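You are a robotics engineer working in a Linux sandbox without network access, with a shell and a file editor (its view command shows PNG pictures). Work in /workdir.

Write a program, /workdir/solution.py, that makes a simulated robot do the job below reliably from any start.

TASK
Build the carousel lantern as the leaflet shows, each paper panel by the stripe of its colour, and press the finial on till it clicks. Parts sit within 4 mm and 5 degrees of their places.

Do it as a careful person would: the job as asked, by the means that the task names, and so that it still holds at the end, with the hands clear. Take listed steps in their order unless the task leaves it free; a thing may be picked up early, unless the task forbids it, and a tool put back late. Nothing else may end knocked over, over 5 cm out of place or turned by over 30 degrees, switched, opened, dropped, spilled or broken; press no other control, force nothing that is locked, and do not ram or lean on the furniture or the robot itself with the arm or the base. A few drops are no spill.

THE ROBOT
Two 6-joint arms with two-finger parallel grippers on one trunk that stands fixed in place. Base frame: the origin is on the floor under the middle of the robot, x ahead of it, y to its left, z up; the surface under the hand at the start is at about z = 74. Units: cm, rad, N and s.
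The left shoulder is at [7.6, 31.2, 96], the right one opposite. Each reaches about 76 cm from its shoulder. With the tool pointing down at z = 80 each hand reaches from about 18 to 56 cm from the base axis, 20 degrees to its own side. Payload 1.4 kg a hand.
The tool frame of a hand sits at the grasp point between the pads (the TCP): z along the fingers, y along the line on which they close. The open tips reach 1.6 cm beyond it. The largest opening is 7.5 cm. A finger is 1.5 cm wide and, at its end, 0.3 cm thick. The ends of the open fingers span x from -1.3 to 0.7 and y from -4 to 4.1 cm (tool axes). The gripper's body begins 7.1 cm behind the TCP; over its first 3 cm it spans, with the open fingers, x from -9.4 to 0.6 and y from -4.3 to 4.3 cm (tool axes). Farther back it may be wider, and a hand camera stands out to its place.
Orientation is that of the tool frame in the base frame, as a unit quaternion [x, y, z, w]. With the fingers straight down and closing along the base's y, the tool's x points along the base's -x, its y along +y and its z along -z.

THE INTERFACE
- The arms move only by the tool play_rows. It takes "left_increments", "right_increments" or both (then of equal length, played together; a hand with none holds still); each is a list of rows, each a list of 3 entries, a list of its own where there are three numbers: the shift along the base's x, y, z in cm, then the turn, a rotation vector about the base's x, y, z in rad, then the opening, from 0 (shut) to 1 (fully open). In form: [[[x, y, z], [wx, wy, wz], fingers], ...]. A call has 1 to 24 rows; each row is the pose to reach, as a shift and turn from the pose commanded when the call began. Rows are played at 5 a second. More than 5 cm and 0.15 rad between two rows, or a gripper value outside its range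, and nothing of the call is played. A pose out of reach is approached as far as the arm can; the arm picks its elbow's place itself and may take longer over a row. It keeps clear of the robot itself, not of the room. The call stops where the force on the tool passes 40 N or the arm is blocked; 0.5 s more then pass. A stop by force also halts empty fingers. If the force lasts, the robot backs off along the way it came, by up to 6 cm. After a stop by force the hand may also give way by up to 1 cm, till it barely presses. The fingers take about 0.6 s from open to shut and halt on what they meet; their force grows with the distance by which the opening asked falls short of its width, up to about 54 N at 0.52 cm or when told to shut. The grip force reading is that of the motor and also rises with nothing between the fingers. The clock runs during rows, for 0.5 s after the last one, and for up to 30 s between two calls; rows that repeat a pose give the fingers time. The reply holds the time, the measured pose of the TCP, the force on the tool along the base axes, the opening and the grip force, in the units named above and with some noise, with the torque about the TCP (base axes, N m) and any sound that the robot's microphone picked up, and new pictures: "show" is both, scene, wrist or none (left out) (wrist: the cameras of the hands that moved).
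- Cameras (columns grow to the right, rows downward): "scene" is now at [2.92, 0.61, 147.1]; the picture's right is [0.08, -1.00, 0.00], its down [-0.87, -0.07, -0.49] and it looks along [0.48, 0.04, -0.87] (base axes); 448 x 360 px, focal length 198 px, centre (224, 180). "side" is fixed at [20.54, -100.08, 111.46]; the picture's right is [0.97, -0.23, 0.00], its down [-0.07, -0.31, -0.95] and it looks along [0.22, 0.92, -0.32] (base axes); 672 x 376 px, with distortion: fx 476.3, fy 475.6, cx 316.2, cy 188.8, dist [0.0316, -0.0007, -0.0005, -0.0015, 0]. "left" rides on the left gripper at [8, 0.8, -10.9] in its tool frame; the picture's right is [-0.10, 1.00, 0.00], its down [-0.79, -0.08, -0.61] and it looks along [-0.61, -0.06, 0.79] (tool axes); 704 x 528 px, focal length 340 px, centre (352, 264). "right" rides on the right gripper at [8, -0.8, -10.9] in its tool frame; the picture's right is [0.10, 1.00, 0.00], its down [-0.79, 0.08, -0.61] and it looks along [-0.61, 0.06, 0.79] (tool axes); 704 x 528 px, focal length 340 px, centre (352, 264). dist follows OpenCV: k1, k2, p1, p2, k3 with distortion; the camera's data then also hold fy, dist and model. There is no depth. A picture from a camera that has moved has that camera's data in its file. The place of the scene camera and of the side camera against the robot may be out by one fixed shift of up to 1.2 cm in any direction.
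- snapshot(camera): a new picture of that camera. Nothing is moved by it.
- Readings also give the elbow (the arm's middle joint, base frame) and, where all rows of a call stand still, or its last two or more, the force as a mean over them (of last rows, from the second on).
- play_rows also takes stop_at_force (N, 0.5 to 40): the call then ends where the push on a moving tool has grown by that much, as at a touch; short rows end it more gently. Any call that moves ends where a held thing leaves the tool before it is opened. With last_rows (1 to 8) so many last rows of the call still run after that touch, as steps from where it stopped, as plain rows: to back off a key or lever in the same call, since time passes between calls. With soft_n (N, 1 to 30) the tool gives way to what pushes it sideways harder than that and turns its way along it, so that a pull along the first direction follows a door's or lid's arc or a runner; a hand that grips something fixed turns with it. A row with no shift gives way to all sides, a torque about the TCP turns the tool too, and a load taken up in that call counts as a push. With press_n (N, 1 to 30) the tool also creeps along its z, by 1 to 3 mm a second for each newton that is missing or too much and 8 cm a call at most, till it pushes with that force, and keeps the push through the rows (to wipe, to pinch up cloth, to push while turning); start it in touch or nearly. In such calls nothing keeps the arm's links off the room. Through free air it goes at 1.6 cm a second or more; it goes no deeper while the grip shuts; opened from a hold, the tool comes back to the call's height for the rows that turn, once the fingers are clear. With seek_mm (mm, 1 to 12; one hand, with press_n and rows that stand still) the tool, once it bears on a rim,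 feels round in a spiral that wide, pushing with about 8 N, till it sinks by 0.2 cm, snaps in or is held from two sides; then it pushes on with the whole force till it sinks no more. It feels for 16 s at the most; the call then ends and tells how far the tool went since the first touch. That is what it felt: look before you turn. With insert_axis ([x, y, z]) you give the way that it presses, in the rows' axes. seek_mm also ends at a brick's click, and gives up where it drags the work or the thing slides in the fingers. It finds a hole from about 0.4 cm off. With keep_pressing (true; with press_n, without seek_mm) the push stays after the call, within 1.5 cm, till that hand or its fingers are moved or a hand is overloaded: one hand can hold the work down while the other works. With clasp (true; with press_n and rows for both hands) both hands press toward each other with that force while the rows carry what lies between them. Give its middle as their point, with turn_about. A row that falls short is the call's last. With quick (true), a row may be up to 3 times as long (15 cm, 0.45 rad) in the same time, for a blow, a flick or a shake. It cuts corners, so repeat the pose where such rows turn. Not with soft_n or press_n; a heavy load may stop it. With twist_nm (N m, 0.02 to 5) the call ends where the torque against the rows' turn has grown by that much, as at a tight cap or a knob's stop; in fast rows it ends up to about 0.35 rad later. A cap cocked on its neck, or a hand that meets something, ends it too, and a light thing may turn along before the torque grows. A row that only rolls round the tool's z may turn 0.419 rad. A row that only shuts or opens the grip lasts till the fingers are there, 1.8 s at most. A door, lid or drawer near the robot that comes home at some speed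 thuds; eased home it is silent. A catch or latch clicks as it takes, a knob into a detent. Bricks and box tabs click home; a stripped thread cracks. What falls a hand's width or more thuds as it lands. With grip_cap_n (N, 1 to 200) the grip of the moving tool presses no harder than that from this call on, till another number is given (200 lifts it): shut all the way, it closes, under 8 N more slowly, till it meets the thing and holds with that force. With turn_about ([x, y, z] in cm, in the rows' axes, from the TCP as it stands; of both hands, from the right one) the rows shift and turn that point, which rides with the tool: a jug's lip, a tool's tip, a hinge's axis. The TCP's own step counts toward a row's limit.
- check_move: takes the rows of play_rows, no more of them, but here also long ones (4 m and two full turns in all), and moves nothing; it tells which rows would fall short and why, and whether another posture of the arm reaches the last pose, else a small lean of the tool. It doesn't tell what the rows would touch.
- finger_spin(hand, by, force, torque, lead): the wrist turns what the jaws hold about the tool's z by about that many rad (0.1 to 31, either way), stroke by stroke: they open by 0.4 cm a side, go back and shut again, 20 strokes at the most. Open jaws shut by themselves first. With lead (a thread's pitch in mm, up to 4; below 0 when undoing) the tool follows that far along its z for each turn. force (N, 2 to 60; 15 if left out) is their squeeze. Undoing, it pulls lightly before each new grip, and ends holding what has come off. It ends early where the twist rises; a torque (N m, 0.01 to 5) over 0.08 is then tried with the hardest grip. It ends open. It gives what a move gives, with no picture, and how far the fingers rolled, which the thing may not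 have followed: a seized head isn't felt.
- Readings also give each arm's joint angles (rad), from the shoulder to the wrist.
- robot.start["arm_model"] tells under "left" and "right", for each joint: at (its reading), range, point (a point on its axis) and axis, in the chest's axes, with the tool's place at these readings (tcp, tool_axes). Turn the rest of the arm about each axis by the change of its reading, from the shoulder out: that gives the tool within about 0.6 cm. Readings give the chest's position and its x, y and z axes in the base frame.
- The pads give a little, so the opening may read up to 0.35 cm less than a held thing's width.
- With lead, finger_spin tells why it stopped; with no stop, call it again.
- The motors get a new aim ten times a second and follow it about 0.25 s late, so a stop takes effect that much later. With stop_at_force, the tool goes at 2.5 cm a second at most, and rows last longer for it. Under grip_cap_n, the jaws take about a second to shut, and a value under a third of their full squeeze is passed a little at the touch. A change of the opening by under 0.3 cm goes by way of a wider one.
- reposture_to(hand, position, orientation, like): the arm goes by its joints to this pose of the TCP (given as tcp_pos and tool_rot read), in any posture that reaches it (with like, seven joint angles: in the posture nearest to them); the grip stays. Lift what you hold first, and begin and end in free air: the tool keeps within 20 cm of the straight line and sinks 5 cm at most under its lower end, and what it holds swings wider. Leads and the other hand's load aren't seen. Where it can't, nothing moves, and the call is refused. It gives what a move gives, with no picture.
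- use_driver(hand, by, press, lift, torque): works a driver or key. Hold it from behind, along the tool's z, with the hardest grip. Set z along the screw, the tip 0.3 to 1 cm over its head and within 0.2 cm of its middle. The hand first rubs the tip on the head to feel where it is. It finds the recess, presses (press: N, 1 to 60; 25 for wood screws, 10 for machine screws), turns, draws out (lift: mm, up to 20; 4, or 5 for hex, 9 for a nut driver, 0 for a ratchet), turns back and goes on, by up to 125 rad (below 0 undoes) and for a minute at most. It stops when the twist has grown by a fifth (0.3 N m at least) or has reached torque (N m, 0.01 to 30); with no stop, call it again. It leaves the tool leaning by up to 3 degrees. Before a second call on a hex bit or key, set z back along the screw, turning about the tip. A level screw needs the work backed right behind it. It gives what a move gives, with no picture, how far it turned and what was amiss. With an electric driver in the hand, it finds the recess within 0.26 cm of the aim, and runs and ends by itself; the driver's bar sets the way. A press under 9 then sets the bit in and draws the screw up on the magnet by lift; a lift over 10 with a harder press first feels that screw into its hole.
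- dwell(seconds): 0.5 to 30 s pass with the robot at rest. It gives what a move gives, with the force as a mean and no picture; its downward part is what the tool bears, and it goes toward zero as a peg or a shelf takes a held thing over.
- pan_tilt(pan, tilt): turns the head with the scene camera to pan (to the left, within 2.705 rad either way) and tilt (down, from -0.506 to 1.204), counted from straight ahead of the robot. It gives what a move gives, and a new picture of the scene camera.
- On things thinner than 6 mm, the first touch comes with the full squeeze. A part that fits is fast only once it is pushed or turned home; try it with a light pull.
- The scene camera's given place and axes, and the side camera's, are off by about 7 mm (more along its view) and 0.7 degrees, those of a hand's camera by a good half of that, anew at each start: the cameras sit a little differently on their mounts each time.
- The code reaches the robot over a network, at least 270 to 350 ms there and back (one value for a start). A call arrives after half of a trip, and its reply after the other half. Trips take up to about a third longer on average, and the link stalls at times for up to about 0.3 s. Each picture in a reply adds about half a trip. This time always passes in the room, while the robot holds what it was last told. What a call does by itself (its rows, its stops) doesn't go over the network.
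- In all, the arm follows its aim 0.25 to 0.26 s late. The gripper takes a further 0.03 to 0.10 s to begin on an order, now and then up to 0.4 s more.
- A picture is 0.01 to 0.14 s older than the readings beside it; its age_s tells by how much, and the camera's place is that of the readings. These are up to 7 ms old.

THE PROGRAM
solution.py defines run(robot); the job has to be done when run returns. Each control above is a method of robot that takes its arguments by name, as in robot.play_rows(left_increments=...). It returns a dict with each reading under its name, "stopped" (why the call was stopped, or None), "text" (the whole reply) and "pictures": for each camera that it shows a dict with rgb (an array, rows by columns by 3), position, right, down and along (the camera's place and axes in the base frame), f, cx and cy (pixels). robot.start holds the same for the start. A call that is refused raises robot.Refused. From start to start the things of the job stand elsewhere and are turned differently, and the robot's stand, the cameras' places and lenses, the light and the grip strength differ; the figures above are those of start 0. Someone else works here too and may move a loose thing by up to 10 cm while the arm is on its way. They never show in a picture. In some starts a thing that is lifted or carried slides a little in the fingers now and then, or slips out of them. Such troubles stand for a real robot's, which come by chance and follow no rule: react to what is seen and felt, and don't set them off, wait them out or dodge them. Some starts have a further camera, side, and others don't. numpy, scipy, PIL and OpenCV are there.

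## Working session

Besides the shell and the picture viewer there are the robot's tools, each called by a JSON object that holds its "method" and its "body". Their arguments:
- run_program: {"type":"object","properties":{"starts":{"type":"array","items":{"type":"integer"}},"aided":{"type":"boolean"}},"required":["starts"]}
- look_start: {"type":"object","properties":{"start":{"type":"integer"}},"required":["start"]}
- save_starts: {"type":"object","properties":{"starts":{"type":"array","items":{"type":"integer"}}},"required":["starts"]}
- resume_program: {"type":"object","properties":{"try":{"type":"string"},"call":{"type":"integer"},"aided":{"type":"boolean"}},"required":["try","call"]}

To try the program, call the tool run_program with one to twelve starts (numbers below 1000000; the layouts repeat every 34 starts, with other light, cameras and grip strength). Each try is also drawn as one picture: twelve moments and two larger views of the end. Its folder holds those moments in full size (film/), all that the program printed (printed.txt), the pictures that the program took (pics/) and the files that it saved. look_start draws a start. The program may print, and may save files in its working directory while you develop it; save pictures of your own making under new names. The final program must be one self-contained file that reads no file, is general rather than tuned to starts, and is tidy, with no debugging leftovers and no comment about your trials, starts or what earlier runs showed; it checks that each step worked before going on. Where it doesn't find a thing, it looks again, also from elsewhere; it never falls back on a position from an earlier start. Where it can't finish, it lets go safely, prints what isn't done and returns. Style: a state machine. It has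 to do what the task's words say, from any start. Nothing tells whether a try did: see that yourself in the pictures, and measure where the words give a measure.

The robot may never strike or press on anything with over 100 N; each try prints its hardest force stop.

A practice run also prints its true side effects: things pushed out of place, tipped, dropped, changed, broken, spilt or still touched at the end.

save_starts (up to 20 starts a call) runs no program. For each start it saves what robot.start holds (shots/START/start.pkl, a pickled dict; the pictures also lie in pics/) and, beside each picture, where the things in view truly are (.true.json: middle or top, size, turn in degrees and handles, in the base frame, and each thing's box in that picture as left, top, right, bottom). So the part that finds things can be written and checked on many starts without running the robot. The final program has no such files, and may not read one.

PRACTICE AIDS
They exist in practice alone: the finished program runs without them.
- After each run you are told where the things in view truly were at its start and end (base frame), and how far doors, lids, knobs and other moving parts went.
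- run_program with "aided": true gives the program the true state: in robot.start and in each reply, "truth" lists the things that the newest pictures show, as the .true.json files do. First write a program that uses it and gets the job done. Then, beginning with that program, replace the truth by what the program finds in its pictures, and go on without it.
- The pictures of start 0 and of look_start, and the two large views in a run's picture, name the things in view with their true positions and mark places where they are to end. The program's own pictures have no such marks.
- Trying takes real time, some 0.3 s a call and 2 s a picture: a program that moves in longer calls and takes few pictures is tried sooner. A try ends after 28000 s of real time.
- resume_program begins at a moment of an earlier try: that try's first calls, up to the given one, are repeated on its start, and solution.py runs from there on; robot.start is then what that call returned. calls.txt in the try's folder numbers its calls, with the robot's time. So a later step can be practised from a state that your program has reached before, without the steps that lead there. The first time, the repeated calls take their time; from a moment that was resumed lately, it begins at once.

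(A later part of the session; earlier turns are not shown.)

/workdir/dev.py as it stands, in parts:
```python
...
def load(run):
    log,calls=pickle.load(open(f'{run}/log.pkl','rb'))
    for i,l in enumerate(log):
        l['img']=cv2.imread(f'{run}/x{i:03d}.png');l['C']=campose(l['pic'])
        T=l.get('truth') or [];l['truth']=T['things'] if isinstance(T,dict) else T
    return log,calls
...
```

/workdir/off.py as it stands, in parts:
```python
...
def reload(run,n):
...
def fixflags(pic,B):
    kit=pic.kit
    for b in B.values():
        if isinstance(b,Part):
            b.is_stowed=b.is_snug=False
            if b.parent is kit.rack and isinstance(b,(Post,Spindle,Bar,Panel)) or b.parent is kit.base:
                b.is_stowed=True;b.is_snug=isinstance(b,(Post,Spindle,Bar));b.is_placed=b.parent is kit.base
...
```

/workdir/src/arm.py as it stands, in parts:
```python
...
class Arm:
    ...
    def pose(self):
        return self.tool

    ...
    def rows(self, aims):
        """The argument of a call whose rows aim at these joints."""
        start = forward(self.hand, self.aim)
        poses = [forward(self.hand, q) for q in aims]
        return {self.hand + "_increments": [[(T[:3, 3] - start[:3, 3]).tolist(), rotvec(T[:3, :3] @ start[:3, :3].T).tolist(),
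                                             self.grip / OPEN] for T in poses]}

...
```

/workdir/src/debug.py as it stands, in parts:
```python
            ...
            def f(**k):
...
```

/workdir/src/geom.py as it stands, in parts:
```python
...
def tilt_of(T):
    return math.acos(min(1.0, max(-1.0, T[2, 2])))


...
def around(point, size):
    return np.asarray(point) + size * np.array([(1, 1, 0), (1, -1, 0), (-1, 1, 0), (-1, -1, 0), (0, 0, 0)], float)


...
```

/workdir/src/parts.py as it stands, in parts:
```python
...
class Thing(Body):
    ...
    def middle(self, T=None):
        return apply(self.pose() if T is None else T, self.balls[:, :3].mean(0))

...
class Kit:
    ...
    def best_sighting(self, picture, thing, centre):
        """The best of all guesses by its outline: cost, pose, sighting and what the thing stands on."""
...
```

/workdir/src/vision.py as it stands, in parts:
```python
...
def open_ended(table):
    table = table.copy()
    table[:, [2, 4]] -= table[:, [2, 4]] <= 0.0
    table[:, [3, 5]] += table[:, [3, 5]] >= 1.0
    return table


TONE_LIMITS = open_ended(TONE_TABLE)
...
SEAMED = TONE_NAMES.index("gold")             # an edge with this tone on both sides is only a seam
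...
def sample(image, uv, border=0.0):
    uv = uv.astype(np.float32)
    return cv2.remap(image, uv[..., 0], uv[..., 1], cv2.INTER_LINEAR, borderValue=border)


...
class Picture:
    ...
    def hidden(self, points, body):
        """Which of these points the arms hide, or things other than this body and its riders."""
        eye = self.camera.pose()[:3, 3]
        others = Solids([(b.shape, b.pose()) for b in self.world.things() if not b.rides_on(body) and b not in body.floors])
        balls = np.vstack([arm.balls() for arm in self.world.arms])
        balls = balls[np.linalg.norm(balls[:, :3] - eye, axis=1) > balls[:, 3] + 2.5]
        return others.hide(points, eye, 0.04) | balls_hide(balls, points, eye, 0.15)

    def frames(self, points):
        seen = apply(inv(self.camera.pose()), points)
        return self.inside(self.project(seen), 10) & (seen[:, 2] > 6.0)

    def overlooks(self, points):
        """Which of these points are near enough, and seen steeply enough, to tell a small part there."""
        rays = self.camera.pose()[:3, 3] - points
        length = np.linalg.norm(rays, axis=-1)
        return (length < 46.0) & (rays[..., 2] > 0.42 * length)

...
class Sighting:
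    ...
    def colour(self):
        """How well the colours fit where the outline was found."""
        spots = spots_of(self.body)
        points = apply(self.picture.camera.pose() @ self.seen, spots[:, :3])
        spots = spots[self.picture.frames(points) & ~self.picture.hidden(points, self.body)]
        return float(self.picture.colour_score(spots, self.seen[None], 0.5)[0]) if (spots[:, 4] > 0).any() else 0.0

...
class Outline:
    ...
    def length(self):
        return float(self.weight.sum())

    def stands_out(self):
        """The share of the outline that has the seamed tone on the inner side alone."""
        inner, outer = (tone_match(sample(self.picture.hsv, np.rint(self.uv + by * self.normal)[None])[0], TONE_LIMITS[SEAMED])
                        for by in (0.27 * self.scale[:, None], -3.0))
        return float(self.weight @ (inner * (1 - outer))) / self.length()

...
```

View /tmp/o.png

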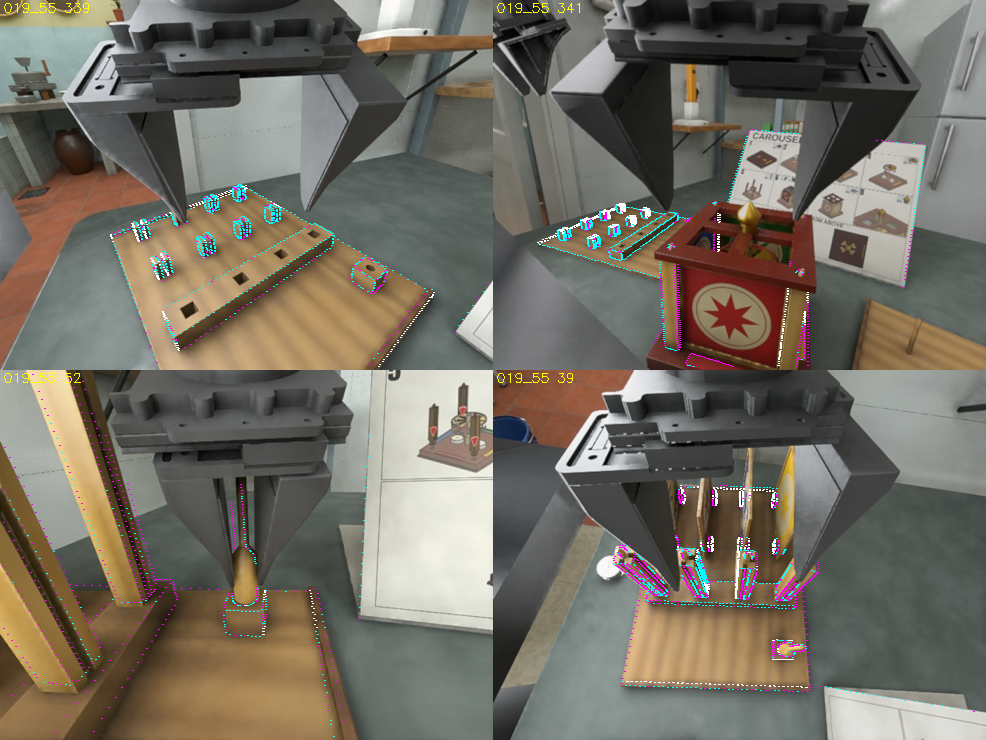

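```bash
cd /workdir && cat t51.py; echo ----; cat t54.py; echo ---; grep -l "== TIDY" runs/*/log.txt | while read f; do awk '/== TIDY/{t=1} t&&/dragged/{print FILENAME, $0}' $f; done | cut -c1-160; for f in runs/01[5679]*/log.txt; do echo $f $(grep -c "MISS finial" $f) $(grep -c "see finial" $f) $(grep -c "find finial" $f) $(grep "see finial" $f | awk '{print $4}' | sort -n | awk '{a[NR]=$1} END{print a[1],a[int(NR/2)+1]}'); done
```

```text
exec(open('off.py').read())
log=lambda *a:None
items=json.load(open('/tmp/fin.json'));part=int(sys.argv[1]);res=collections.Counter();t0=time.time()
if len(sys.argv)>2: exec(open(sys.argv[2]).read())
for run,n,ref in [i for i in items if i[1]<200][part::2]:
    ref=np.array(ref);ref[:3,:3]=np.eye(3)
    pic,B=reload(run,n);fixflags(pic,B);kit=pic.kit;f=B['finial'];f.parent=None;f.local=None
    cost,*found=kit.best_sighting(pic,f,None)
    if not found: r='none';d=''
    else:
        W=pic.camera.pose()@found[1].seen;e=np.linalg.norm(f.middle(W)-f.middle(ref));tl=np.degrees(tilt_of(W))
        r='ok' if e<(1.2 if n>5 else 3.5) and tl<6 else 'tilted' if e<1.5 and tl<45 else 'lying' if e<3 else 'else';d='%.1f cm %.0f deg cost %.2f f %.2f'%(e,tl,cost,found[1].found)
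    res[r]+=1
    if r!='ok': print(run[5:],n,r,d,flush=True)
print(dict(res),time.time()-t0)
----
# all sightings, true and false, with their scores
exec(open('off.py').read())
log=lambda *a:None
items=[i for i in json.load(open('/tmp/fin.json')) if i[1]<200];part=int(sys.argv[1]);rows=[]
pos={(r,n) for r,n,_ in items};refs={r:ref for r,n,ref in items}
neg=[(r,n,refs[r]) for r in refs for n in (5,6,8,14,20) if (r,n) not in pos]
for run,n,ref in (items+neg)[part::2]:
    ref=np.array(ref);ref[:3,:3]=np.eye(3)
    pic,B=reload(run,n);fixflags(pic,B);kit=pic.kit;f=B['finial'];f.parent=None;f.local=None
    if pic.camera.name=='scene camera': continue
    def merit(s):
        if s.seen is not None:
            W=pic.camera.pose()@s.seen;e=np.linalg.norm(f.middle(W)-f.middle(ref))
            rows.append((run,n,(run,n) in pos,e,np.degrees(tilt_of(f.pose())),np.degrees(tilt_of(W)),s.found,s.outline.stands_out(),s.colour(),s.outline.length(),s.outline.share,s.far))
        return 0.
    f.merit=merit;kit.best_sighting(pic,f,None)
pickle.dump(rows,open(f'/tmp/fr{part}.pkl','wb'))
---
runs/014_start10/log.txt 2006 dragged rack mm[-13.2 2.2 -0.0] deg[-0.0 0.0 0.1] [-11.7   2.5   1.9]
runs/014_start10/log.txt 2009 dragged rack mm[-1.7 0.2 -0.0] deg[-0.0 0.0 -0.2] [-11.2   2.6   0.9]
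runs/014_start18/log.txt 1963 dragged rack mm[-3.4 6.3 -0.0] deg[0.0 0.0 -0.7] [-10.4   4.9   0.5]
runs/014_start18/log.txt 1966 dragged rack mm[-1.0 1.1 -0.0] deg[0.0 0.0 -0.8] [-7.9  4.2  1.5]
runs/015_start13/log.txt 1624 dragged rack mm[-8.2 5.3 -0.0] deg[-0.0 0.0 0.1] [-9.5  2.8  1.5]
runs/015_start13/log.txt 1627 dragged rack mm[-0.0 0.4 -0.0] deg[-0.0 0.0 0.2] [-10.1   2.8   1.5]
runs/015_start15/log.txt 1572 dragged rack mm[-10.8 5.6 -0.0] deg[-0.0 -0.0 1.1] [-7.   3.6 -0.2]
runs/015_start15/log.txt 1575 dragged rack mm[0.7 -0.0 -0.0] deg[-0.0 -0.0 0.7] [-8.   4.   0.4]
runs/015_start17/log.txt 1318 dragged rack mm[-9.2 -0.9 -0.0] deg[-0.0 0.0 -0.4] [-9.9  2.1  1.7]
runs/015_start17/log.txt 1320 dragged rack mm[-1.9 -0.3 -0.0] deg[-0.0 0.0 -0.5] [-10.7   1.3   2. ]
runs/015_start21/log.txt 1610 dragged rack mm[4.4 3.0 -0.0] deg[-0.0 -0.0 -0.4] [6.9 1.9 0.2]
runs/015_start22/log.txt 1877 dragged rack mm[-7.5 -1.2 -0.0] deg[-0.0 -0.0 0.4] [-11.6   0.9   1.4]
runs/015_start22/log.txt 1879 dragged rack mm[-0.3 0.4 -0.0] deg[-0.0 -0.0 0.2] [-11.5   0.9   0.9]
runs/015_start24/log.txt 2845 dragged rack mm[-9.1 -0.5 -0.0] deg[0.0 -0.0 0.3] [-11.8   3.    1.9]
runs/015_start24/log.txt 2848 dragged rack mm[-0.9 -0.7 -0.0] deg[0.0 -0.0 0.1] [-10.8   3.3   0.6]
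runs/015_start6/log.txt 1364 dragged rack mm[-3.2 6.3 0.0] deg[-0.0 0.0 -0.7] [-10.4   4.1   0.1]
runs/015_start6/log.txt 1366 dragged rack mm[-0.8 1.5 0.0] deg[-0.0 0.0 -0.7] [-9.4  4.7  1.2]
runs/016_start26/log.txt 1357 dragged rack mm[-3.7 0.9 -0.0] deg[0.0 -0.0 -0.8] [-11.9   1.6   1.5]
runs/016_start28/log.txt 1424 dragged rack mm[-5.5 8.3 -0.0] deg[0.0 0.0 -1.0] [-9.2  5.6  2.1]
runs/016_start28/log.txt 1427 dragged rack mm[0.1 0.9 -0.0] deg[0.0 0.0 -0.6] [-10.3   5.4   1.8]
runs/016_start30/log.txt 1339 dragged rack mm[-5.8 7.4 -0.0] deg[0.0 -0.0 -0.4] [-11.9   2.1   2.3]
runs/016_start30/log.txt 1342 dragged rack mm[0.4 -0.0 -0.0] deg[0.0 -0.0 -0.2] [-11.8   3.2   1.3]
runs/016_start33/log.txt 1388 dragged rack mm[-1.6 5.5 -0.0] deg[-0.0 -0.0 -1.0] [-10.2   4.6   1.8]
runs/016_start8/log.txt 1903 dragged rack mm[-4.7 8.3 0.0] deg[-0.0 0.0 0.1] [-8.9  6.3  2.1]
runs/016_start8/log.txt 1906 dragged rack mm[0.6 -0.8 -0.0] deg[-0.0 0.0 0.5] [-8.5  5.   2.8]
runs/017_start35/log.txt 1272 dragged rack mm[-3.9 6.7 -0.0] deg[0.0 0.0 0.3] [-8.4  4.7  2.5]
runs/017_start35/log.txt 1275 dragged rack mm[0.9 -0.6 -0.0] deg[0.0 0.0 0.4] [-9.5  4.6  2.8]
runs/017_start44/log.txt 1443 dragged rack mm[-12.8 -2.0 -0.0] deg[0.0 -0.0 -0.2] [-11.7   3.    2.2]
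runs/017_start44/log.txt 1446 dragged rack mm[-0.1 -1.9 -0.0] deg[0.0 -0.0 -0.5] [-8.   1.5  2.5]
runs/017_start48/log.txt 1551 dragged rack mm[-3.2 8.5 0.0] deg[0.0 0.0 -0.3] [-10.9   3.7   0.8]
runs/017_start48/log.txt 1554 dragged rack mm[0.8 -0.5 0.0] deg[0.0 0.0 -0.2] [-9.6  4.5  2.2]
runs/017_start56/log.txt 1812 dragged rack mm[-6.4 -4.9 -0.0] deg[-0.0 -0.0 -0.8] [-8.9  0.1  3.4]
runs/017_start56/log.txt 1815 dragged rack mm[2.1 0.1 -0.0] deg[-0.0 -0.0 -0.0] [-6.8 -0.6  3.9]
runs/019_start47/log.txt 1193 dragged rack mm[-10.5 5.2 -0.0] deg[-0.0 -0.0 -0.3] [-9.3  2.3  4.3]
runs/019_start47/log.txt 1196 dragged rack mm[1.7 -1.2 -0.0] deg[-0.0 -0.0 0.0] [-8.6  3.   5.2]
runs/015_start11/log.txt 1 22 2 0.50 0.84
runs/015_start13/log.txt 1 24 1 0.42 0.77
runs/015_start15/log.txt 2 16 3 0.43 0.56
runs/015_start16/log.txt 8 17 1 0.42 0.60
runs/015_start17/log.txt 0 24 0 0.42 0.80
runs/015_start19/log.txt 2 25 14 0.44 0.84
runs/015_start20/log.txt 2 18 1 0.47 0.71
runs/015_start21/log.txt 3 135 1 0.43 0.70
runs/015_start22/log.txt 0 27 0 0.43 0.71
runs/015_start24/log.txt 2 1 60 0.83 0.83
runs/015_start6/log.txt 0 20 1 0.44 0.71
runs/015_start9/log.txt 3 18 1 0.45 0.72
runs/016_start25/log.txt 0 24 1 0.59 0.83
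runs/016_start26/log.txt 0 22 1 0.54 0.82
runs/016_start27/log.txt 6 22 1 0.41 0.76
runs/016_start28/log.txt 0 22 0 0.53 0.84
runs/016_start29/log.txt 0 23 0 0.54 0.73
runs/016_start30/log.txt 0 24 1 0.58 0.86
runs/016_start31/log.txt 0 21 1 0.53 0.67
runs/016_start32/log.txt 0 20 0 0.48 0.66
runs/016_start33/log.txt 0 22 6 0.48 0.76
runs/016_start45/log.txt 2 19 1 0.57 0.75
runs/016_start54/log.txt 0 22 1 0.42 0.71
runs/016_start8/log.txt 0 28 2 0.42 0.69
runs/017_start34/log.txt 4 19 1 0.41 0.52
runs/017_start35/log.txt 0 23 1 0.52 0.80
runs/017_start40/log.txt 1 20 1 0.54 0.77
runs/017_start41/log.txt 2 20 1 0.40 0.63
runs/017_start44/log.txt 0 24 1 0.47 0.69
runs/017_start48/log.txt 0 23 1 0.56 0.72
runs/017_start49/log.txt 0 24 1 0.62 0.85
runs/017_start52/log.txt 3 13 1 0.47 0.61
runs/017_start53/log.txt 0 21 1 0.51 0.81
runs/017_start56/log.txt 0 29 0 0.62 0.75
runs/017_start58/log.txt 0 22 1 0.60 0.86
runs/017_start59/log.txt 0 21 1 0.53 0.73
runs/019_start36/log.txt 1 22 2 0.50 0.74
runs/019_start37/log.txt 2 16 1 0.43 0.68
runs/019_start38/log.txt 0 21 1 0.48 0.63
runs/019_start39/log.txt 5 0 55
runs/019_start43/log.txt 3 16 0 0.42 0.71
runs/019_start46/log.txt 0 21 1 0.55 0.78
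runs/019_start47/log.txt 0 17 1 0.65 0.79
runs/019_start50/log.txt 1 19 1 0.46 0.73
runs/019_start51/log.txt 0 19 0 0.56 0.79
runs/019_start55/log.txt 1 21 1 0.43 0.66
runs/019_start74/log.txt 1 19 1 0.51 0.62
runs/019_start93/log.txt 0 24 1 0.57 0.83
```

```bash
cd /workdir && export OMP_NUM_THREADS=1 OPENBLAS_NUM_THREADS=1 && cat > t94.py <<'EOF'
# test set for the finial: pictures before it is taken, with its reference pose
exec(open('off.py').read())
log=lambda *a:None
items=[]
for d in sorted(glob.glob('runs/01[5679]_*')):
    L=open(d+'/log.txt').read().split('\n');n=0;pics=[];ref=None
    for l in L:
        w=l.split()
        if ' PIC ' in l: n=int(w[2]);cam=w[3];pics.append([n,cam,False])
        if 'finial' in l and w[1] in('see','MISS','FOUND','try'): pics[-1][2]=True
        if 'grip finial' in l: ref=n;break
    if ref is None:
        if '019_start39' not in d: continue
        T=pose((31.1,-21.8,74.))
    else:
        pic,B=reload(d,ref);T=B['finial'].pose()
    if tilt_of(T)>.2: print('tilted',d);continue
    use=[p[0] for p in pics if p[1]!='scene' and (p[2] and (p[0]<40 or p[0]>pics[-1][0]-3) or p[0] in (4,6,8,14) or ('39' in d and p[0] in (11,12,374,375,376,380,390,400)))]
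    items+=[(d,n,T.tolist()) for n in use]
json.dump(items,open('/tmp/fin2.json','w'));print(len(items))
EOF
python t94.py; cat > t95.py <<'EOF'
# all sightings, true and false, with their scores and the colours across the outline
exec(open('off.py').read())
log=lambda *a:None
items=json.load(open('/tmp/fin2.json'));part=int(sys.argv[1]);rows=[]
for run,n,ref in items[part::2]:
    ref=np.array(ref);ref[:3,:3]=np.eye(3)
    try: pic,B=reload(run,n)
    except Exception as e: print(run,n,e);continue
    fixflags(pic,B);kit=pic.kit;f=B['finial'];f.parent=None;f.local=None
    P=f.middle(ref);vis=bool(pic.frames(around(P,1.5)).all() and not pic.hidden(around(P,1.2),f).any() and pic.overlooks(P))
    def merit(s):
        if s.seen is not None:
            W=pic.camera.pose()@s.seen;e=np.linalg.norm(f.middle(W)-f.middle(ref));o=s.outline
            cut=lambda by:sample(pic.hsv,np.rint(o.uv+by*o.normal)[None])[0]
            rows.append(dict(run=run,n=n,vis=vis,e=e,t0=tilt_of(f.pose()),t=tilt_of(W),found=s.found,so=o.stands_out(),col=s.colour(),len=o.length(),share=o.share,w=o.weight,
               hsv={k:cut(k*o.scale[:,None]) for k in (.15,.27,.4,.55)},out={k:cut(-k) for k in (2.,3.,4.)},sure=o.sure,miss=o.miss,P=W[:3,3]))
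        return 0.
    f.merit=merit;k=len(rows);kit.best_sighting(pic,f,None)
    if k==len(rows) and vis: rows.append(dict(run=run,n=n,vis=vis,e=None))
pickle.dump(rows,open(f'/tmp/fr{part}.pkl','wb'))
EOF
time (timeout 550 python t95.py 0 & timeout 550 python t95.py 1; wait)
```

```text
tilted runs/015_start19
tilted runs/017_start52
443
real	3m54.513s
user	7m27.346s
sys	0m7.152s
```

```bash
cd /workdir && export OMP_NUM_THREADS=1 OPENBLAS_NUM_THREADS=1 && cat > t96.py <<'EOF'
exec(open('off.py').read())
rows=sum([pickle.load(open(f'/tmp/fr{k}.pkl','rb')) for k in (0,1)],[])
print('no guess though visible',[(r['run'][5:],r['n']) for r in rows if r['e'] is None])
rows=[r for r in rows if r['e'] is not None and r['found']>0]
G=TONE_LIMITS[SEAMED];W=open_ended(np.array([[43,15,.45,1,.1,1]],np.float32))[0]
def feats(r):
    w=r['w']/r['w'].sum();h=r['hsv'];o=r['out'];tm=tone_match
    f=dict(found=r['found'],so=r['so'],col=r['col'])
    f['so4']=w@(tm(h[.4],G)*(1-tm(o[3.],G)))
    f['somax']=w@(np.maximum(tm(h[.27],G),tm(h[.55],G))*(1-tm(o[3.],G)))
    for k in (.15,.27,.4):
        f['sat%g'%k]=w@(tm(h[k],W)*np.clip((h[k][:,1]-o[3.][:,1]-.08)/.15,0,1))
    G2=open_ended(np.array([[43,14,.62,1,.08,1]],np.float32))[0]
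    f['sod']=w@(tm(h[.27],G2)*(1-tm(o[3.],G2)));f['sod4']=w@(tm(h[.4],G2)*(1-tm(o[3.],G2)))
    return f
for r in rows: r['f']=feats(r)
pos=[r for r in rows if r['vis'] and r['e']<1.0 and r['t']<.15];neg=[r for r in rows if r['e']>3.5];lie=[r for r in rows if r['e']<3.5 and r['t']>.5]
best={}
for r in pos:
    k=r['run'],r['n']
    if k not in best or r['found']+r['so']>best[k]['found']+best[k]['so']: best[k]=r
pos=list(best.values());print(len(pos),len(neg),len(lie))
for k in pos[0]['f']:
    print('%-8s'%k,'pos',np.percentile([r['f'][k] for r in pos],[0,2,5,20,50]),'neg',np.percentile([r['f'][k] for r in neg],[50,90,98,99.5,100]),'lie',np.percentile([r['f'][k] for r in lie],[50,90,100]))
pickle.dump((pos,neg,lie),open('/tmp/fpn.pkl','wb'))
for r in sorted(pos,key=lambda r:r['found']+r['so'])[:14]: print('P',r['run'][5:],r['n'],{k:round(float(v),2) for k,v in r['f'].items()})
for r in sorted(neg,key=lambda r:-r['found']-r['so'])[:14]: print('N',r['run'][5:],r['n'],r['P'].round(),round(r['t0']),round(r['len']),{k:round(float(v),2) for k,v in r['f'].items()})
EOF
python t96.py
```

```text
no guess though visible [('017_start34', 339), ('019_start39', 3), ('015_start22', 425), ('017_start34', 338), ('019_start37', 4), ('019_start47', 313)]
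217 173 2903
found    pos [0.136 0.304 0.498 0.625 0.794] neg [0.438 0.693 0.893 0.971 0.984] lie [0.32  0.527 0.932]
so       pos [0.231 0.403 0.45  0.554 0.651] neg [0.457 0.73  0.895 0.957 0.973] lie [0.421 0.624 0.988]
col      pos [0.42  0.54  0.569 0.629 0.691] neg [0.564 0.738 0.782 0.824 0.841] lie [0.549 0.711 0.918]
so4      pos [0.246 0.413 0.545 0.627 0.696] neg [0.494 0.805 0.927 0.959 0.971] lie [0.467 0.681 0.981]
somax    pos [0.28  0.542 0.667 0.743 0.81 ] neg [0.55  0.876 0.945 0.963 0.974] lie [0.544 0.763 0.991]
sat0.15  pos [0.254 0.401 0.57  0.686 0.812] neg [0.415 0.769 0.942 0.978 0.978] lie [0.435 0.657 0.989]
sat0.27  pos [0.272 0.517 0.725 0.772 0.836] neg [0.443 0.823 0.958 0.972 0.977] lie [0.489 0.737 0.995]
sat0.4   pos [0.316 0.676 0.712 0.778 0.849] neg [0.461 0.834 0.947 0.964 0.977] lie [0.524 0.778 0.995]
sod      pos [0.256 0.436 0.546 0.677 0.8  ] neg [0.472 0.82  0.958 0.976 0.985] lie [0.452 0.687 0.988]
sod4     pos [0.284 0.561 0.635 0.721 0.793] neg [0.492 0.839 0.953 0.972 0.98 ] lie [0.489 0.739 0.994]
P 017_start48 24 {'found': 0.27, 'so': 0.23, 'col': 0.42, 'so4': 0.25, 'somax': 0.28, 'sat0.15': 0.25, 'sat0.27': 0.27, 'sat0.4': 0.32, 'sod': 0.26, 'sod4': 0.28}
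P 017_start41 16 {'found': 0.19, 'so': 0.32, 'col': 0.55, 'so4': 0.34, 'somax': 0.38, 'sat0.15': 0.32, 'sat0.27': 0.38, 'sat0.4': 0.45, 'sod': 0.38, 'sod4': 0.43}
P 016_start8 13 {'found': 0.15, 'so': 0.41, 'col': 0.59, 'so4': 0.4, 'somax': 0.51, 'sat0.15': 0.37, 'sat0.27': 0.42, 'sat0.4': 0.44, 'sod': 0.43, 'sod4': 0.43}
P 016_start8 12 {'found': 0.14, 'so': 0.42, 'col': 0.61, 'so4': 0.41, 'somax': 0.59, 'sat0.15': 0.37, 'sat0.27': 0.45, 'sat0.4': 0.48, 'sod': 0.44, 'sod4': 0.45}
P 017_start58 23 {'found': 0.24, 'so': 0.38, 'col': 0.58, 'so4': 0.41, 'somax': 0.51, 'sat0.15': 0.37, 'sat0.27': 0.45, 'sat0.4': 0.67, 'sod': 0.43, 'sod4': 0.62}
P 019_start39 390 {'found': 0.4, 'so': 0.48, 'col': 0.57, 'so4': 0.68, 'somax': 0.8, 'sat0.15': 0.72, 'sat0.27': 0.86, 'sat0.4': 0.87, 'sod': 0.48, 'sod4': 0.68}
P 017_start34 337 {'found': 0.48, 'so': 0.49, 'col': 0.67, 'so4': 0.56, 'somax': 0.7, 'sat0.15': 0.55, 'sat0.27': 0.74, 'sat0.4': 0.84, 'sod': 0.52, 'sod4': 0.59}
P 019_start39 12 {'found': 0.43, 'so': 0.54, 'col': 0.66, 'so4': 0.66, 'somax': 0.84, 'sat0.15': 0.74, 'sat0.27': 0.9, 'sat0.4': 0.89, 'sod': 0.54, 'sod4': 0.66}
P 019_start39 375 {'found': 0.37, 'so': 0.6, 'col': 0.56, 'so4': 0.67, 'somax': 0.88, 'sat0.15': 0.74, 'sat0.27': 0.91, 'sat0.4': 0.92, 'sod': 0.6, 'sod4': 0.67}
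P 019_start55 322 {'found': 0.39, 'so': 0.59, 'col': 0.78, 'so4': 0.67, 'somax': 0.83, 'sat0.15': 0.76, 'sat0.27': 0.85, 'sat0.4': 0.88, 'sod': 0.66, 'sod4': 0.76}
P 017_start56 418 {'found': 0.65, 'so': 0.36, 'col': 0.48, 'so4': 0.38, 'somax': 0.57, 'sat0.15': 0.62, 'sat0.27': 0.77, 'sat0.4': 0.86, 'sod': 0.77, 'sod4': 0.81}
P 017_start44 6 {'found': 0.61, 'so': 0.42, 'col': 0.68, 'so4': 0.58, 'somax': 0.85, 'sat0.15': 0.46, 'sat0.27': 0.67, 'sat0.4': 0.82, 'sod': 0.43, 'sod4': 0.55}
P 017_start34 30 {'found': 0.51, 'so': 0.53, 'col': 0.63, 'so4': 0.69, 'somax': 0.76, 'sat0.15': 0.54, 'sat0.27': 0.8, 'sat0.4': 0.87, 'sod': 0.63, 'sod4': 0.78}
P 017_start34 29 {'found': 0.52, 'so': 0.53, 'col': 0.64, 'so4': 0.68, 'somax': 0.77, 'sat0.15': 0.51, 'sat0.27': 0.79, 'sat0.4': 0.88, 'sod': 0.62, 'sod4': 0.78}
N 016_start28 3 [ 32. -31.  75.] 0 80 {'found': 0.98, 'so': 0.78, 'col': 0.61, 'so4': 0.81, 'somax': 0.88, 'sat0.15': 0.98, 'sat0.27': 0.97, 'sat0.4': 0.94, 'sod': 0.97, 'sod4': 0.92}
N 019_start36 2 [ 33. -20.  74.] 0 88 {'found': 0.92, 'so': 0.81, 'col': 0.7, 'so4': 0.86, 'somax': 0.92, 'sat0.15': 0.89, 'sat0.27': 0.9, 'sat0.4': 0.91, 'sod': 0.91, 'sod4': 0.91}
N 016_start28 2 [ 30. -28.  73.] 0 103 {'found': 0.97, 'so': 0.75, 'col': 0.69, 'so4': 0.83, 'somax': 0.89, 'sat0.15': 0.89, 'sat0.27': 0.93, 'sat0.4': 0.91, 'sod': 0.91, 'sod4': 0.9}
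N 016_start54 2 [ 25. -32.  77.] 2 106 {'found': 0.73, 'so': 0.97, 'col': 0.75, 'so4': 0.97, 'somax': 0.97, 'sat0.15': 0.97, 'sat0.27': 0.98, 'sat0.4': 0.98, 'sod': 0.97, 'sod4': 0.97}
N 016_start28 2 [ 30. -26.  75.] 2 99 {'found': 0.9, 'so': 0.77, 'col': 0.66, 'so4': 0.85, 'somax': 0.9, 'sat0.15': 0.9, 'sat0.27': 0.95, 'sat0.4': 0.95, 'sod': 0.95, 'sod4': 0.95}
N 016_start54 2 [ 25. -32.  77.] 2 109 {'found': 0.7, 'so': 0.95, 'col': 0.75, 'so4': 0.96, 'somax': 0.96, 'sat0.15': 0.98, 'sat0.27': 0.96, 'sat0.4': 0.96, 'sod': 0.96, 'sod4': 0.96}
N 016_start28 2 [ 30. -26.  75.] 2 97 {'found': 0.88, 'so': 0.75, 'col': 0.66, 'so4': 0.85, 'somax': 0.92, 'sat0.15': 0.91, 'sat0.27': 0.96, 'sat0.4': 0.96, 'sod': 0.96, 'sod4': 0.96}
N 017_start56 2 [ 42. -20.  73.] 0 63 {'found': 0.87, 'so': 0.72, 'col': 0.57, 'so4': 0.8, 'somax': 0.83, 'sat0.15': 0.79, 'sat0.27': 0.85, 'sat0.4': 0.85, 'sod': 0.82, 'sod4': 0.83}
N 017_start56 2 [ 42. -19.  74.] 2 60 {'found': 0.79, 'so': 0.78, 'col': 0.6, 'so4': 0.84, 'somax': 0.88, 'sat0.15': 0.84, 'sat0.27': 0.88, 'sat0.4': 0.87, 'sod': 0.86, 'sod4': 0.85}
N 016_start28 4 [ 32. -31.  75.] 0 161 {'found': 0.82, 'so': 0.73, 'col': 0.65, 'so4': 0.81, 'somax': 0.87, 'sat0.15': 0.86, 'sat0.27': 0.88, 'sat0.4': 0.89, 'sod': 0.87, 'sod4': 0.88}
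N 015_start20 2 [ 24. -32.  77.] 2 112 {'found': 0.61, 'so': 0.94, 'col': 0.76, 'so4': 0.94, 'somax': 0.96, 'sat0.15': 0.97, 'sat0.27': 0.96, 'sat0.4': 0.95, 'sod': 0.95, 'sod4': 0.94}
N 017_start56 2 [ 42. -19.  75.] 2 63 {'found': 0.74, 'so': 0.8, 'col': 0.62, 'so4': 0.88, 'somax': 0.93, 'sat0.15': 0.86, 'sat0.27': 0.95, 'sat0.4': 0.94, 'sod': 0.93, 'sod4': 0.93}
N 019_start36 4 [ 30. -18.  77.] 2 190 {'found': 0.67, 'so': 0.83, 'col': 0.73, 'so4': 0.89, 'somax': 0.91, 'sat0.15': 0.84, 'sat0.27': 0.93, 'sat0.4': 0.91, 'sod': 0.93, 'sod4': 0.92}
N 019_start36 2 [ 32. -19.  76.] 2 82 {'found': 0.77, 'so': 0.72, 'col': 0.68, 'so4': 0.73, 'somax': 0.79, 'sat0.15': 0.69, 'sat0.27': 0.71, 'sat0.4': 0.69, 'sod': 0.7, 'sod4': 0.68}
```

```bash
cd /workdir && export OMP_NUM_THREADS=1 OPENBLAS_NUM_THREADS=1 && cat > t97.py <<'EOF'
exec(open('off.py').read())
pos,neg,lie=pickle.load(open('/tmp/fpn.pkl','rb'))
neg=[r for r in neg if r['e']>12]
print(len(neg))
for k in pos[0]['f']:
    print('%-8s'%k,'pos',np.percentile([r['f'][k] for r in pos],[0,2,5,20,50]),'neg',np.percentile([r['f'][k] for r in neg],[50,90,98,99.5,100]))
for r in sorted(neg,key=lambda r:-r['found']-r['f']['sat0.27'])[:12]: print('N',r['run'][5:],r['n'],r['P'].round(),round(r['t0']),round(r['len']),{k:round(float(v),2) for k,v in r['f'].items()})
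by=collections.defaultdict(list)
for r in lie: by[r['run'],r['n']].append(r)
for k in ('so','sat0.15','sat0.27','sat0.4','sod','somax'):
  for a in (1,.5):
    sc=lambda r:a*r['found']+r['f'][k]-.1*r['t0']
    d=[sc(r)-max([sc(l) for l in by[r['run'],r['n']]],default=0) for r in pos]
    print(k,a,'pos',np.percentile([sc(r) for r in pos],[2.5,4,6,10,50]),'neg',np.percentile([sc(r) for r in neg],[90,98,100]),'upright wins',np.mean(np.array(d)>-.12).round(3))
EOF
python t97.py
```

```text
43
found    pos [0.136 0.304 0.498 0.625 0.794] neg [0.343 0.463 0.568 0.67  0.704]
so       pos [0.231 0.403 0.45  0.554 0.651] neg [0.368 0.613 0.857 0.917 0.937]
col      pos [0.42  0.54  0.569 0.629 0.691] neg [0.374 0.614 0.787 0.828 0.841]
so4      pos [0.246 0.413 0.545 0.627 0.696] neg [0.396 0.647 0.913 0.935 0.942]
somax    pos [0.28  0.542 0.667 0.743 0.81 ] neg [0.448 0.721 0.937 0.955 0.961]
sat0.15  pos [0.254 0.401 0.57  0.686 0.812] neg [0.178 0.318 0.434 0.44  0.441]
sat0.27  pos [0.272 0.517 0.725 0.772 0.836] neg [0.228 0.377 0.5   0.5   0.501]
sat0.4   pos [0.316 0.676 0.712 0.778 0.849] neg [0.255 0.432 0.509 0.521 0.525]
sod      pos [0.256 0.436 0.546 0.677 0.8  ] neg [0.371 0.617 0.903 0.964 0.985]
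sod4     pos [0.284 0.561 0.635 0.721 0.793] neg [0.409 0.695 0.905 0.961 0.98 ]
N 019_start46 10 [ 61. -17.  75.] 2 50 {'found': 0.7, 'so': 0.62, 'col': 0.45, 'so4': 0.65, 'somax': 0.71, 'sat0.15': 0.42, 'sat0.27': 0.45, 'sat0.4': 0.51, 'sod': 0.63, 'sod4': 0.69}
N 019_start50 9 [59. -4. 75.] 2 49 {'found': 0.54, 'so': 0.94, 'col': 0.84, 'so4': 0.94, 'somax': 0.96, 'sat0.15': 0.44, 'sat0.27': 0.5, 'sat0.4': 0.48, 'sod': 0.98, 'sod4': 0.98}
N 015_start16 9 [57. -4. 75.] 2 44 {'found': 0.5, 'so': 0.84, 'col': 0.78, 'so4': 0.91, 'somax': 0.93, 'sat0.15': 0.43, 'sat0.27': 0.5, 'sat0.4': 0.49, 'sod': 0.89, 'sod4': 0.89}
N 016_start26 12 [ 64. -19.  76.] 2 45 {'found': 0.45, 'so': 0.44, 'col': 0.38, 'so4': 0.49, 'somax': 0.49, 'sat0.15': 0.31, 'sat0.27': 0.36, 'sat0.4': 0.44, 'sod': 0.44, 'sod4': 0.49}
N 016_start26 12 [ 62. -21.  76.] 2 46 {'found': 0.42, 'so': 0.44, 'col': 0.44, 'so4': 0.48, 'somax': 0.51, 'sat0.15': 0.32, 'sat0.27': 0.39, 'sat0.4': 0.41, 'sod': 0.49, 'sod4': 0.53}
N 015_start16 9 [58. -7. 75.] 2 60 {'found': 0.45, 'so': 0.48, 'col': 0.46, 'so4': 0.65, 'somax': 0.83, 'sat0.15': 0.15, 'sat0.27': 0.29, 'sat0.4': 0.52, 'sod': 0.59, 'sod4': 0.83}
N 017_start56 5 [ 54. -19.  76.] 2 128 {'found': 0.38, 'so': 0.51, 'col': 0.61, 'so4': 0.51, 'somax': 0.55, 'sat0.15': 0.32, 'sat0.27': 0.34, 'sat0.4': 0.33, 'sod': 0.47, 'sod4': 0.48}
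N 019_start50 9 [60. -7. 75.] 2 52 {'found': 0.34, 'so': 0.54, 'col': 0.48, 'so4': 0.62, 'somax': 0.68, 'sat0.15': 0.3, 'sat0.27': 0.38, 'sat0.4': 0.42, 'sod': 0.6, 'sod4': 0.7}
N 015_start16 9 [57. -6. 75.] 2 46 {'found': 0.51, 'so': 0.58, 'col': 0.27, 'so4': 0.63, 'somax': 0.7, 'sat0.15': 0.15, 'sat0.27': 0.2, 'sat0.4': 0.27, 'sod': 0.6, 'sod4': 0.68}
N 017_start56 5 [ 58. -17.  75.] 2 131 {'found': 0.39, 'so': 0.4, 'col': 0.59, 'so4': 0.43, 'somax': 0.44, 'sat0.15': 0.28, 'sat0.27': 0.32, 'sat0.4': 0.32, 'sod': 0.42, 'sod4': 0.43}
N 015_start16 9 [59. -4. 75.] 2 59 {'found': 0.39, 'so': 0.38, 'col': 0.47, 'so4': 0.5, 'somax': 0.65, 'sat0.15': 0.18, 'sat0.27': 0.28, 'sat0.4': 0.39, 'sod': 0.47, 'sod4': 0.59}
N 017_start56 5 [ 54. -19.  76.] 2 124 {'found': 0.34, 'so': 0.5, 'col': 0.62, 'so4': 0.5, 'somax': 0.52, 'sat0.15': 0.3, 'sat0.27': 0.33, 'sat0.4': 0.32, 'sod': 0.47, 'sod4': 0.47}
so 1 pos [0.913 0.979 1.044 1.108 1.416] neg [0.941 1.204 1.321] upright wins 0.995
so 0.5 pos [0.68  0.745 0.777 0.805 1.033] neg [0.717 0.952 1.05 ] upright wins 0.995
sat0.15 1 pos [1.03  1.099 1.154 1.234 1.563] neg [0.584 0.848 0.963] upright wins 0.982
sat0.15 0.5 pos [0.767 0.823 0.903 0.951 1.198] neg [0.381 0.564 0.61 ] upright wins 0.986
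sat0.27 1 pos [1.233 1.276 1.305 1.336 1.585] neg [0.64  0.903 0.996] upright wins 0.982
sat0.27 0.5 pos [0.979 1.01  1.041 1.059 1.207] neg [0.439 0.619 0.644] upright wins 0.982
sat0.4 1 pos [1.273 1.294 1.334 1.382 1.604] neg [0.72  0.897 1.053] upright wins 0.977
sat0.4 0.5 pos [1.008 1.034 1.072 1.096 1.216] neg [0.497 0.613 0.701] upright wins 0.977
sod 1 pos [0.915 1.03  1.132 1.197 1.587] neg [0.945 1.25  1.37 ] upright wins 0.982
sod 0.5 pos [0.702 0.777 0.844 0.895 1.197] neg [0.697 0.998 1.099] upright wins 0.986
somax 1 pos [1.19  1.222 1.263 1.315 1.566] neg [1.106 1.284 1.346] upright wins 0.977
somax 0.5 pos [0.883 0.94  0.999 1.026 1.179] neg [0.875 1.032 1.075] upright wins 0.982
```

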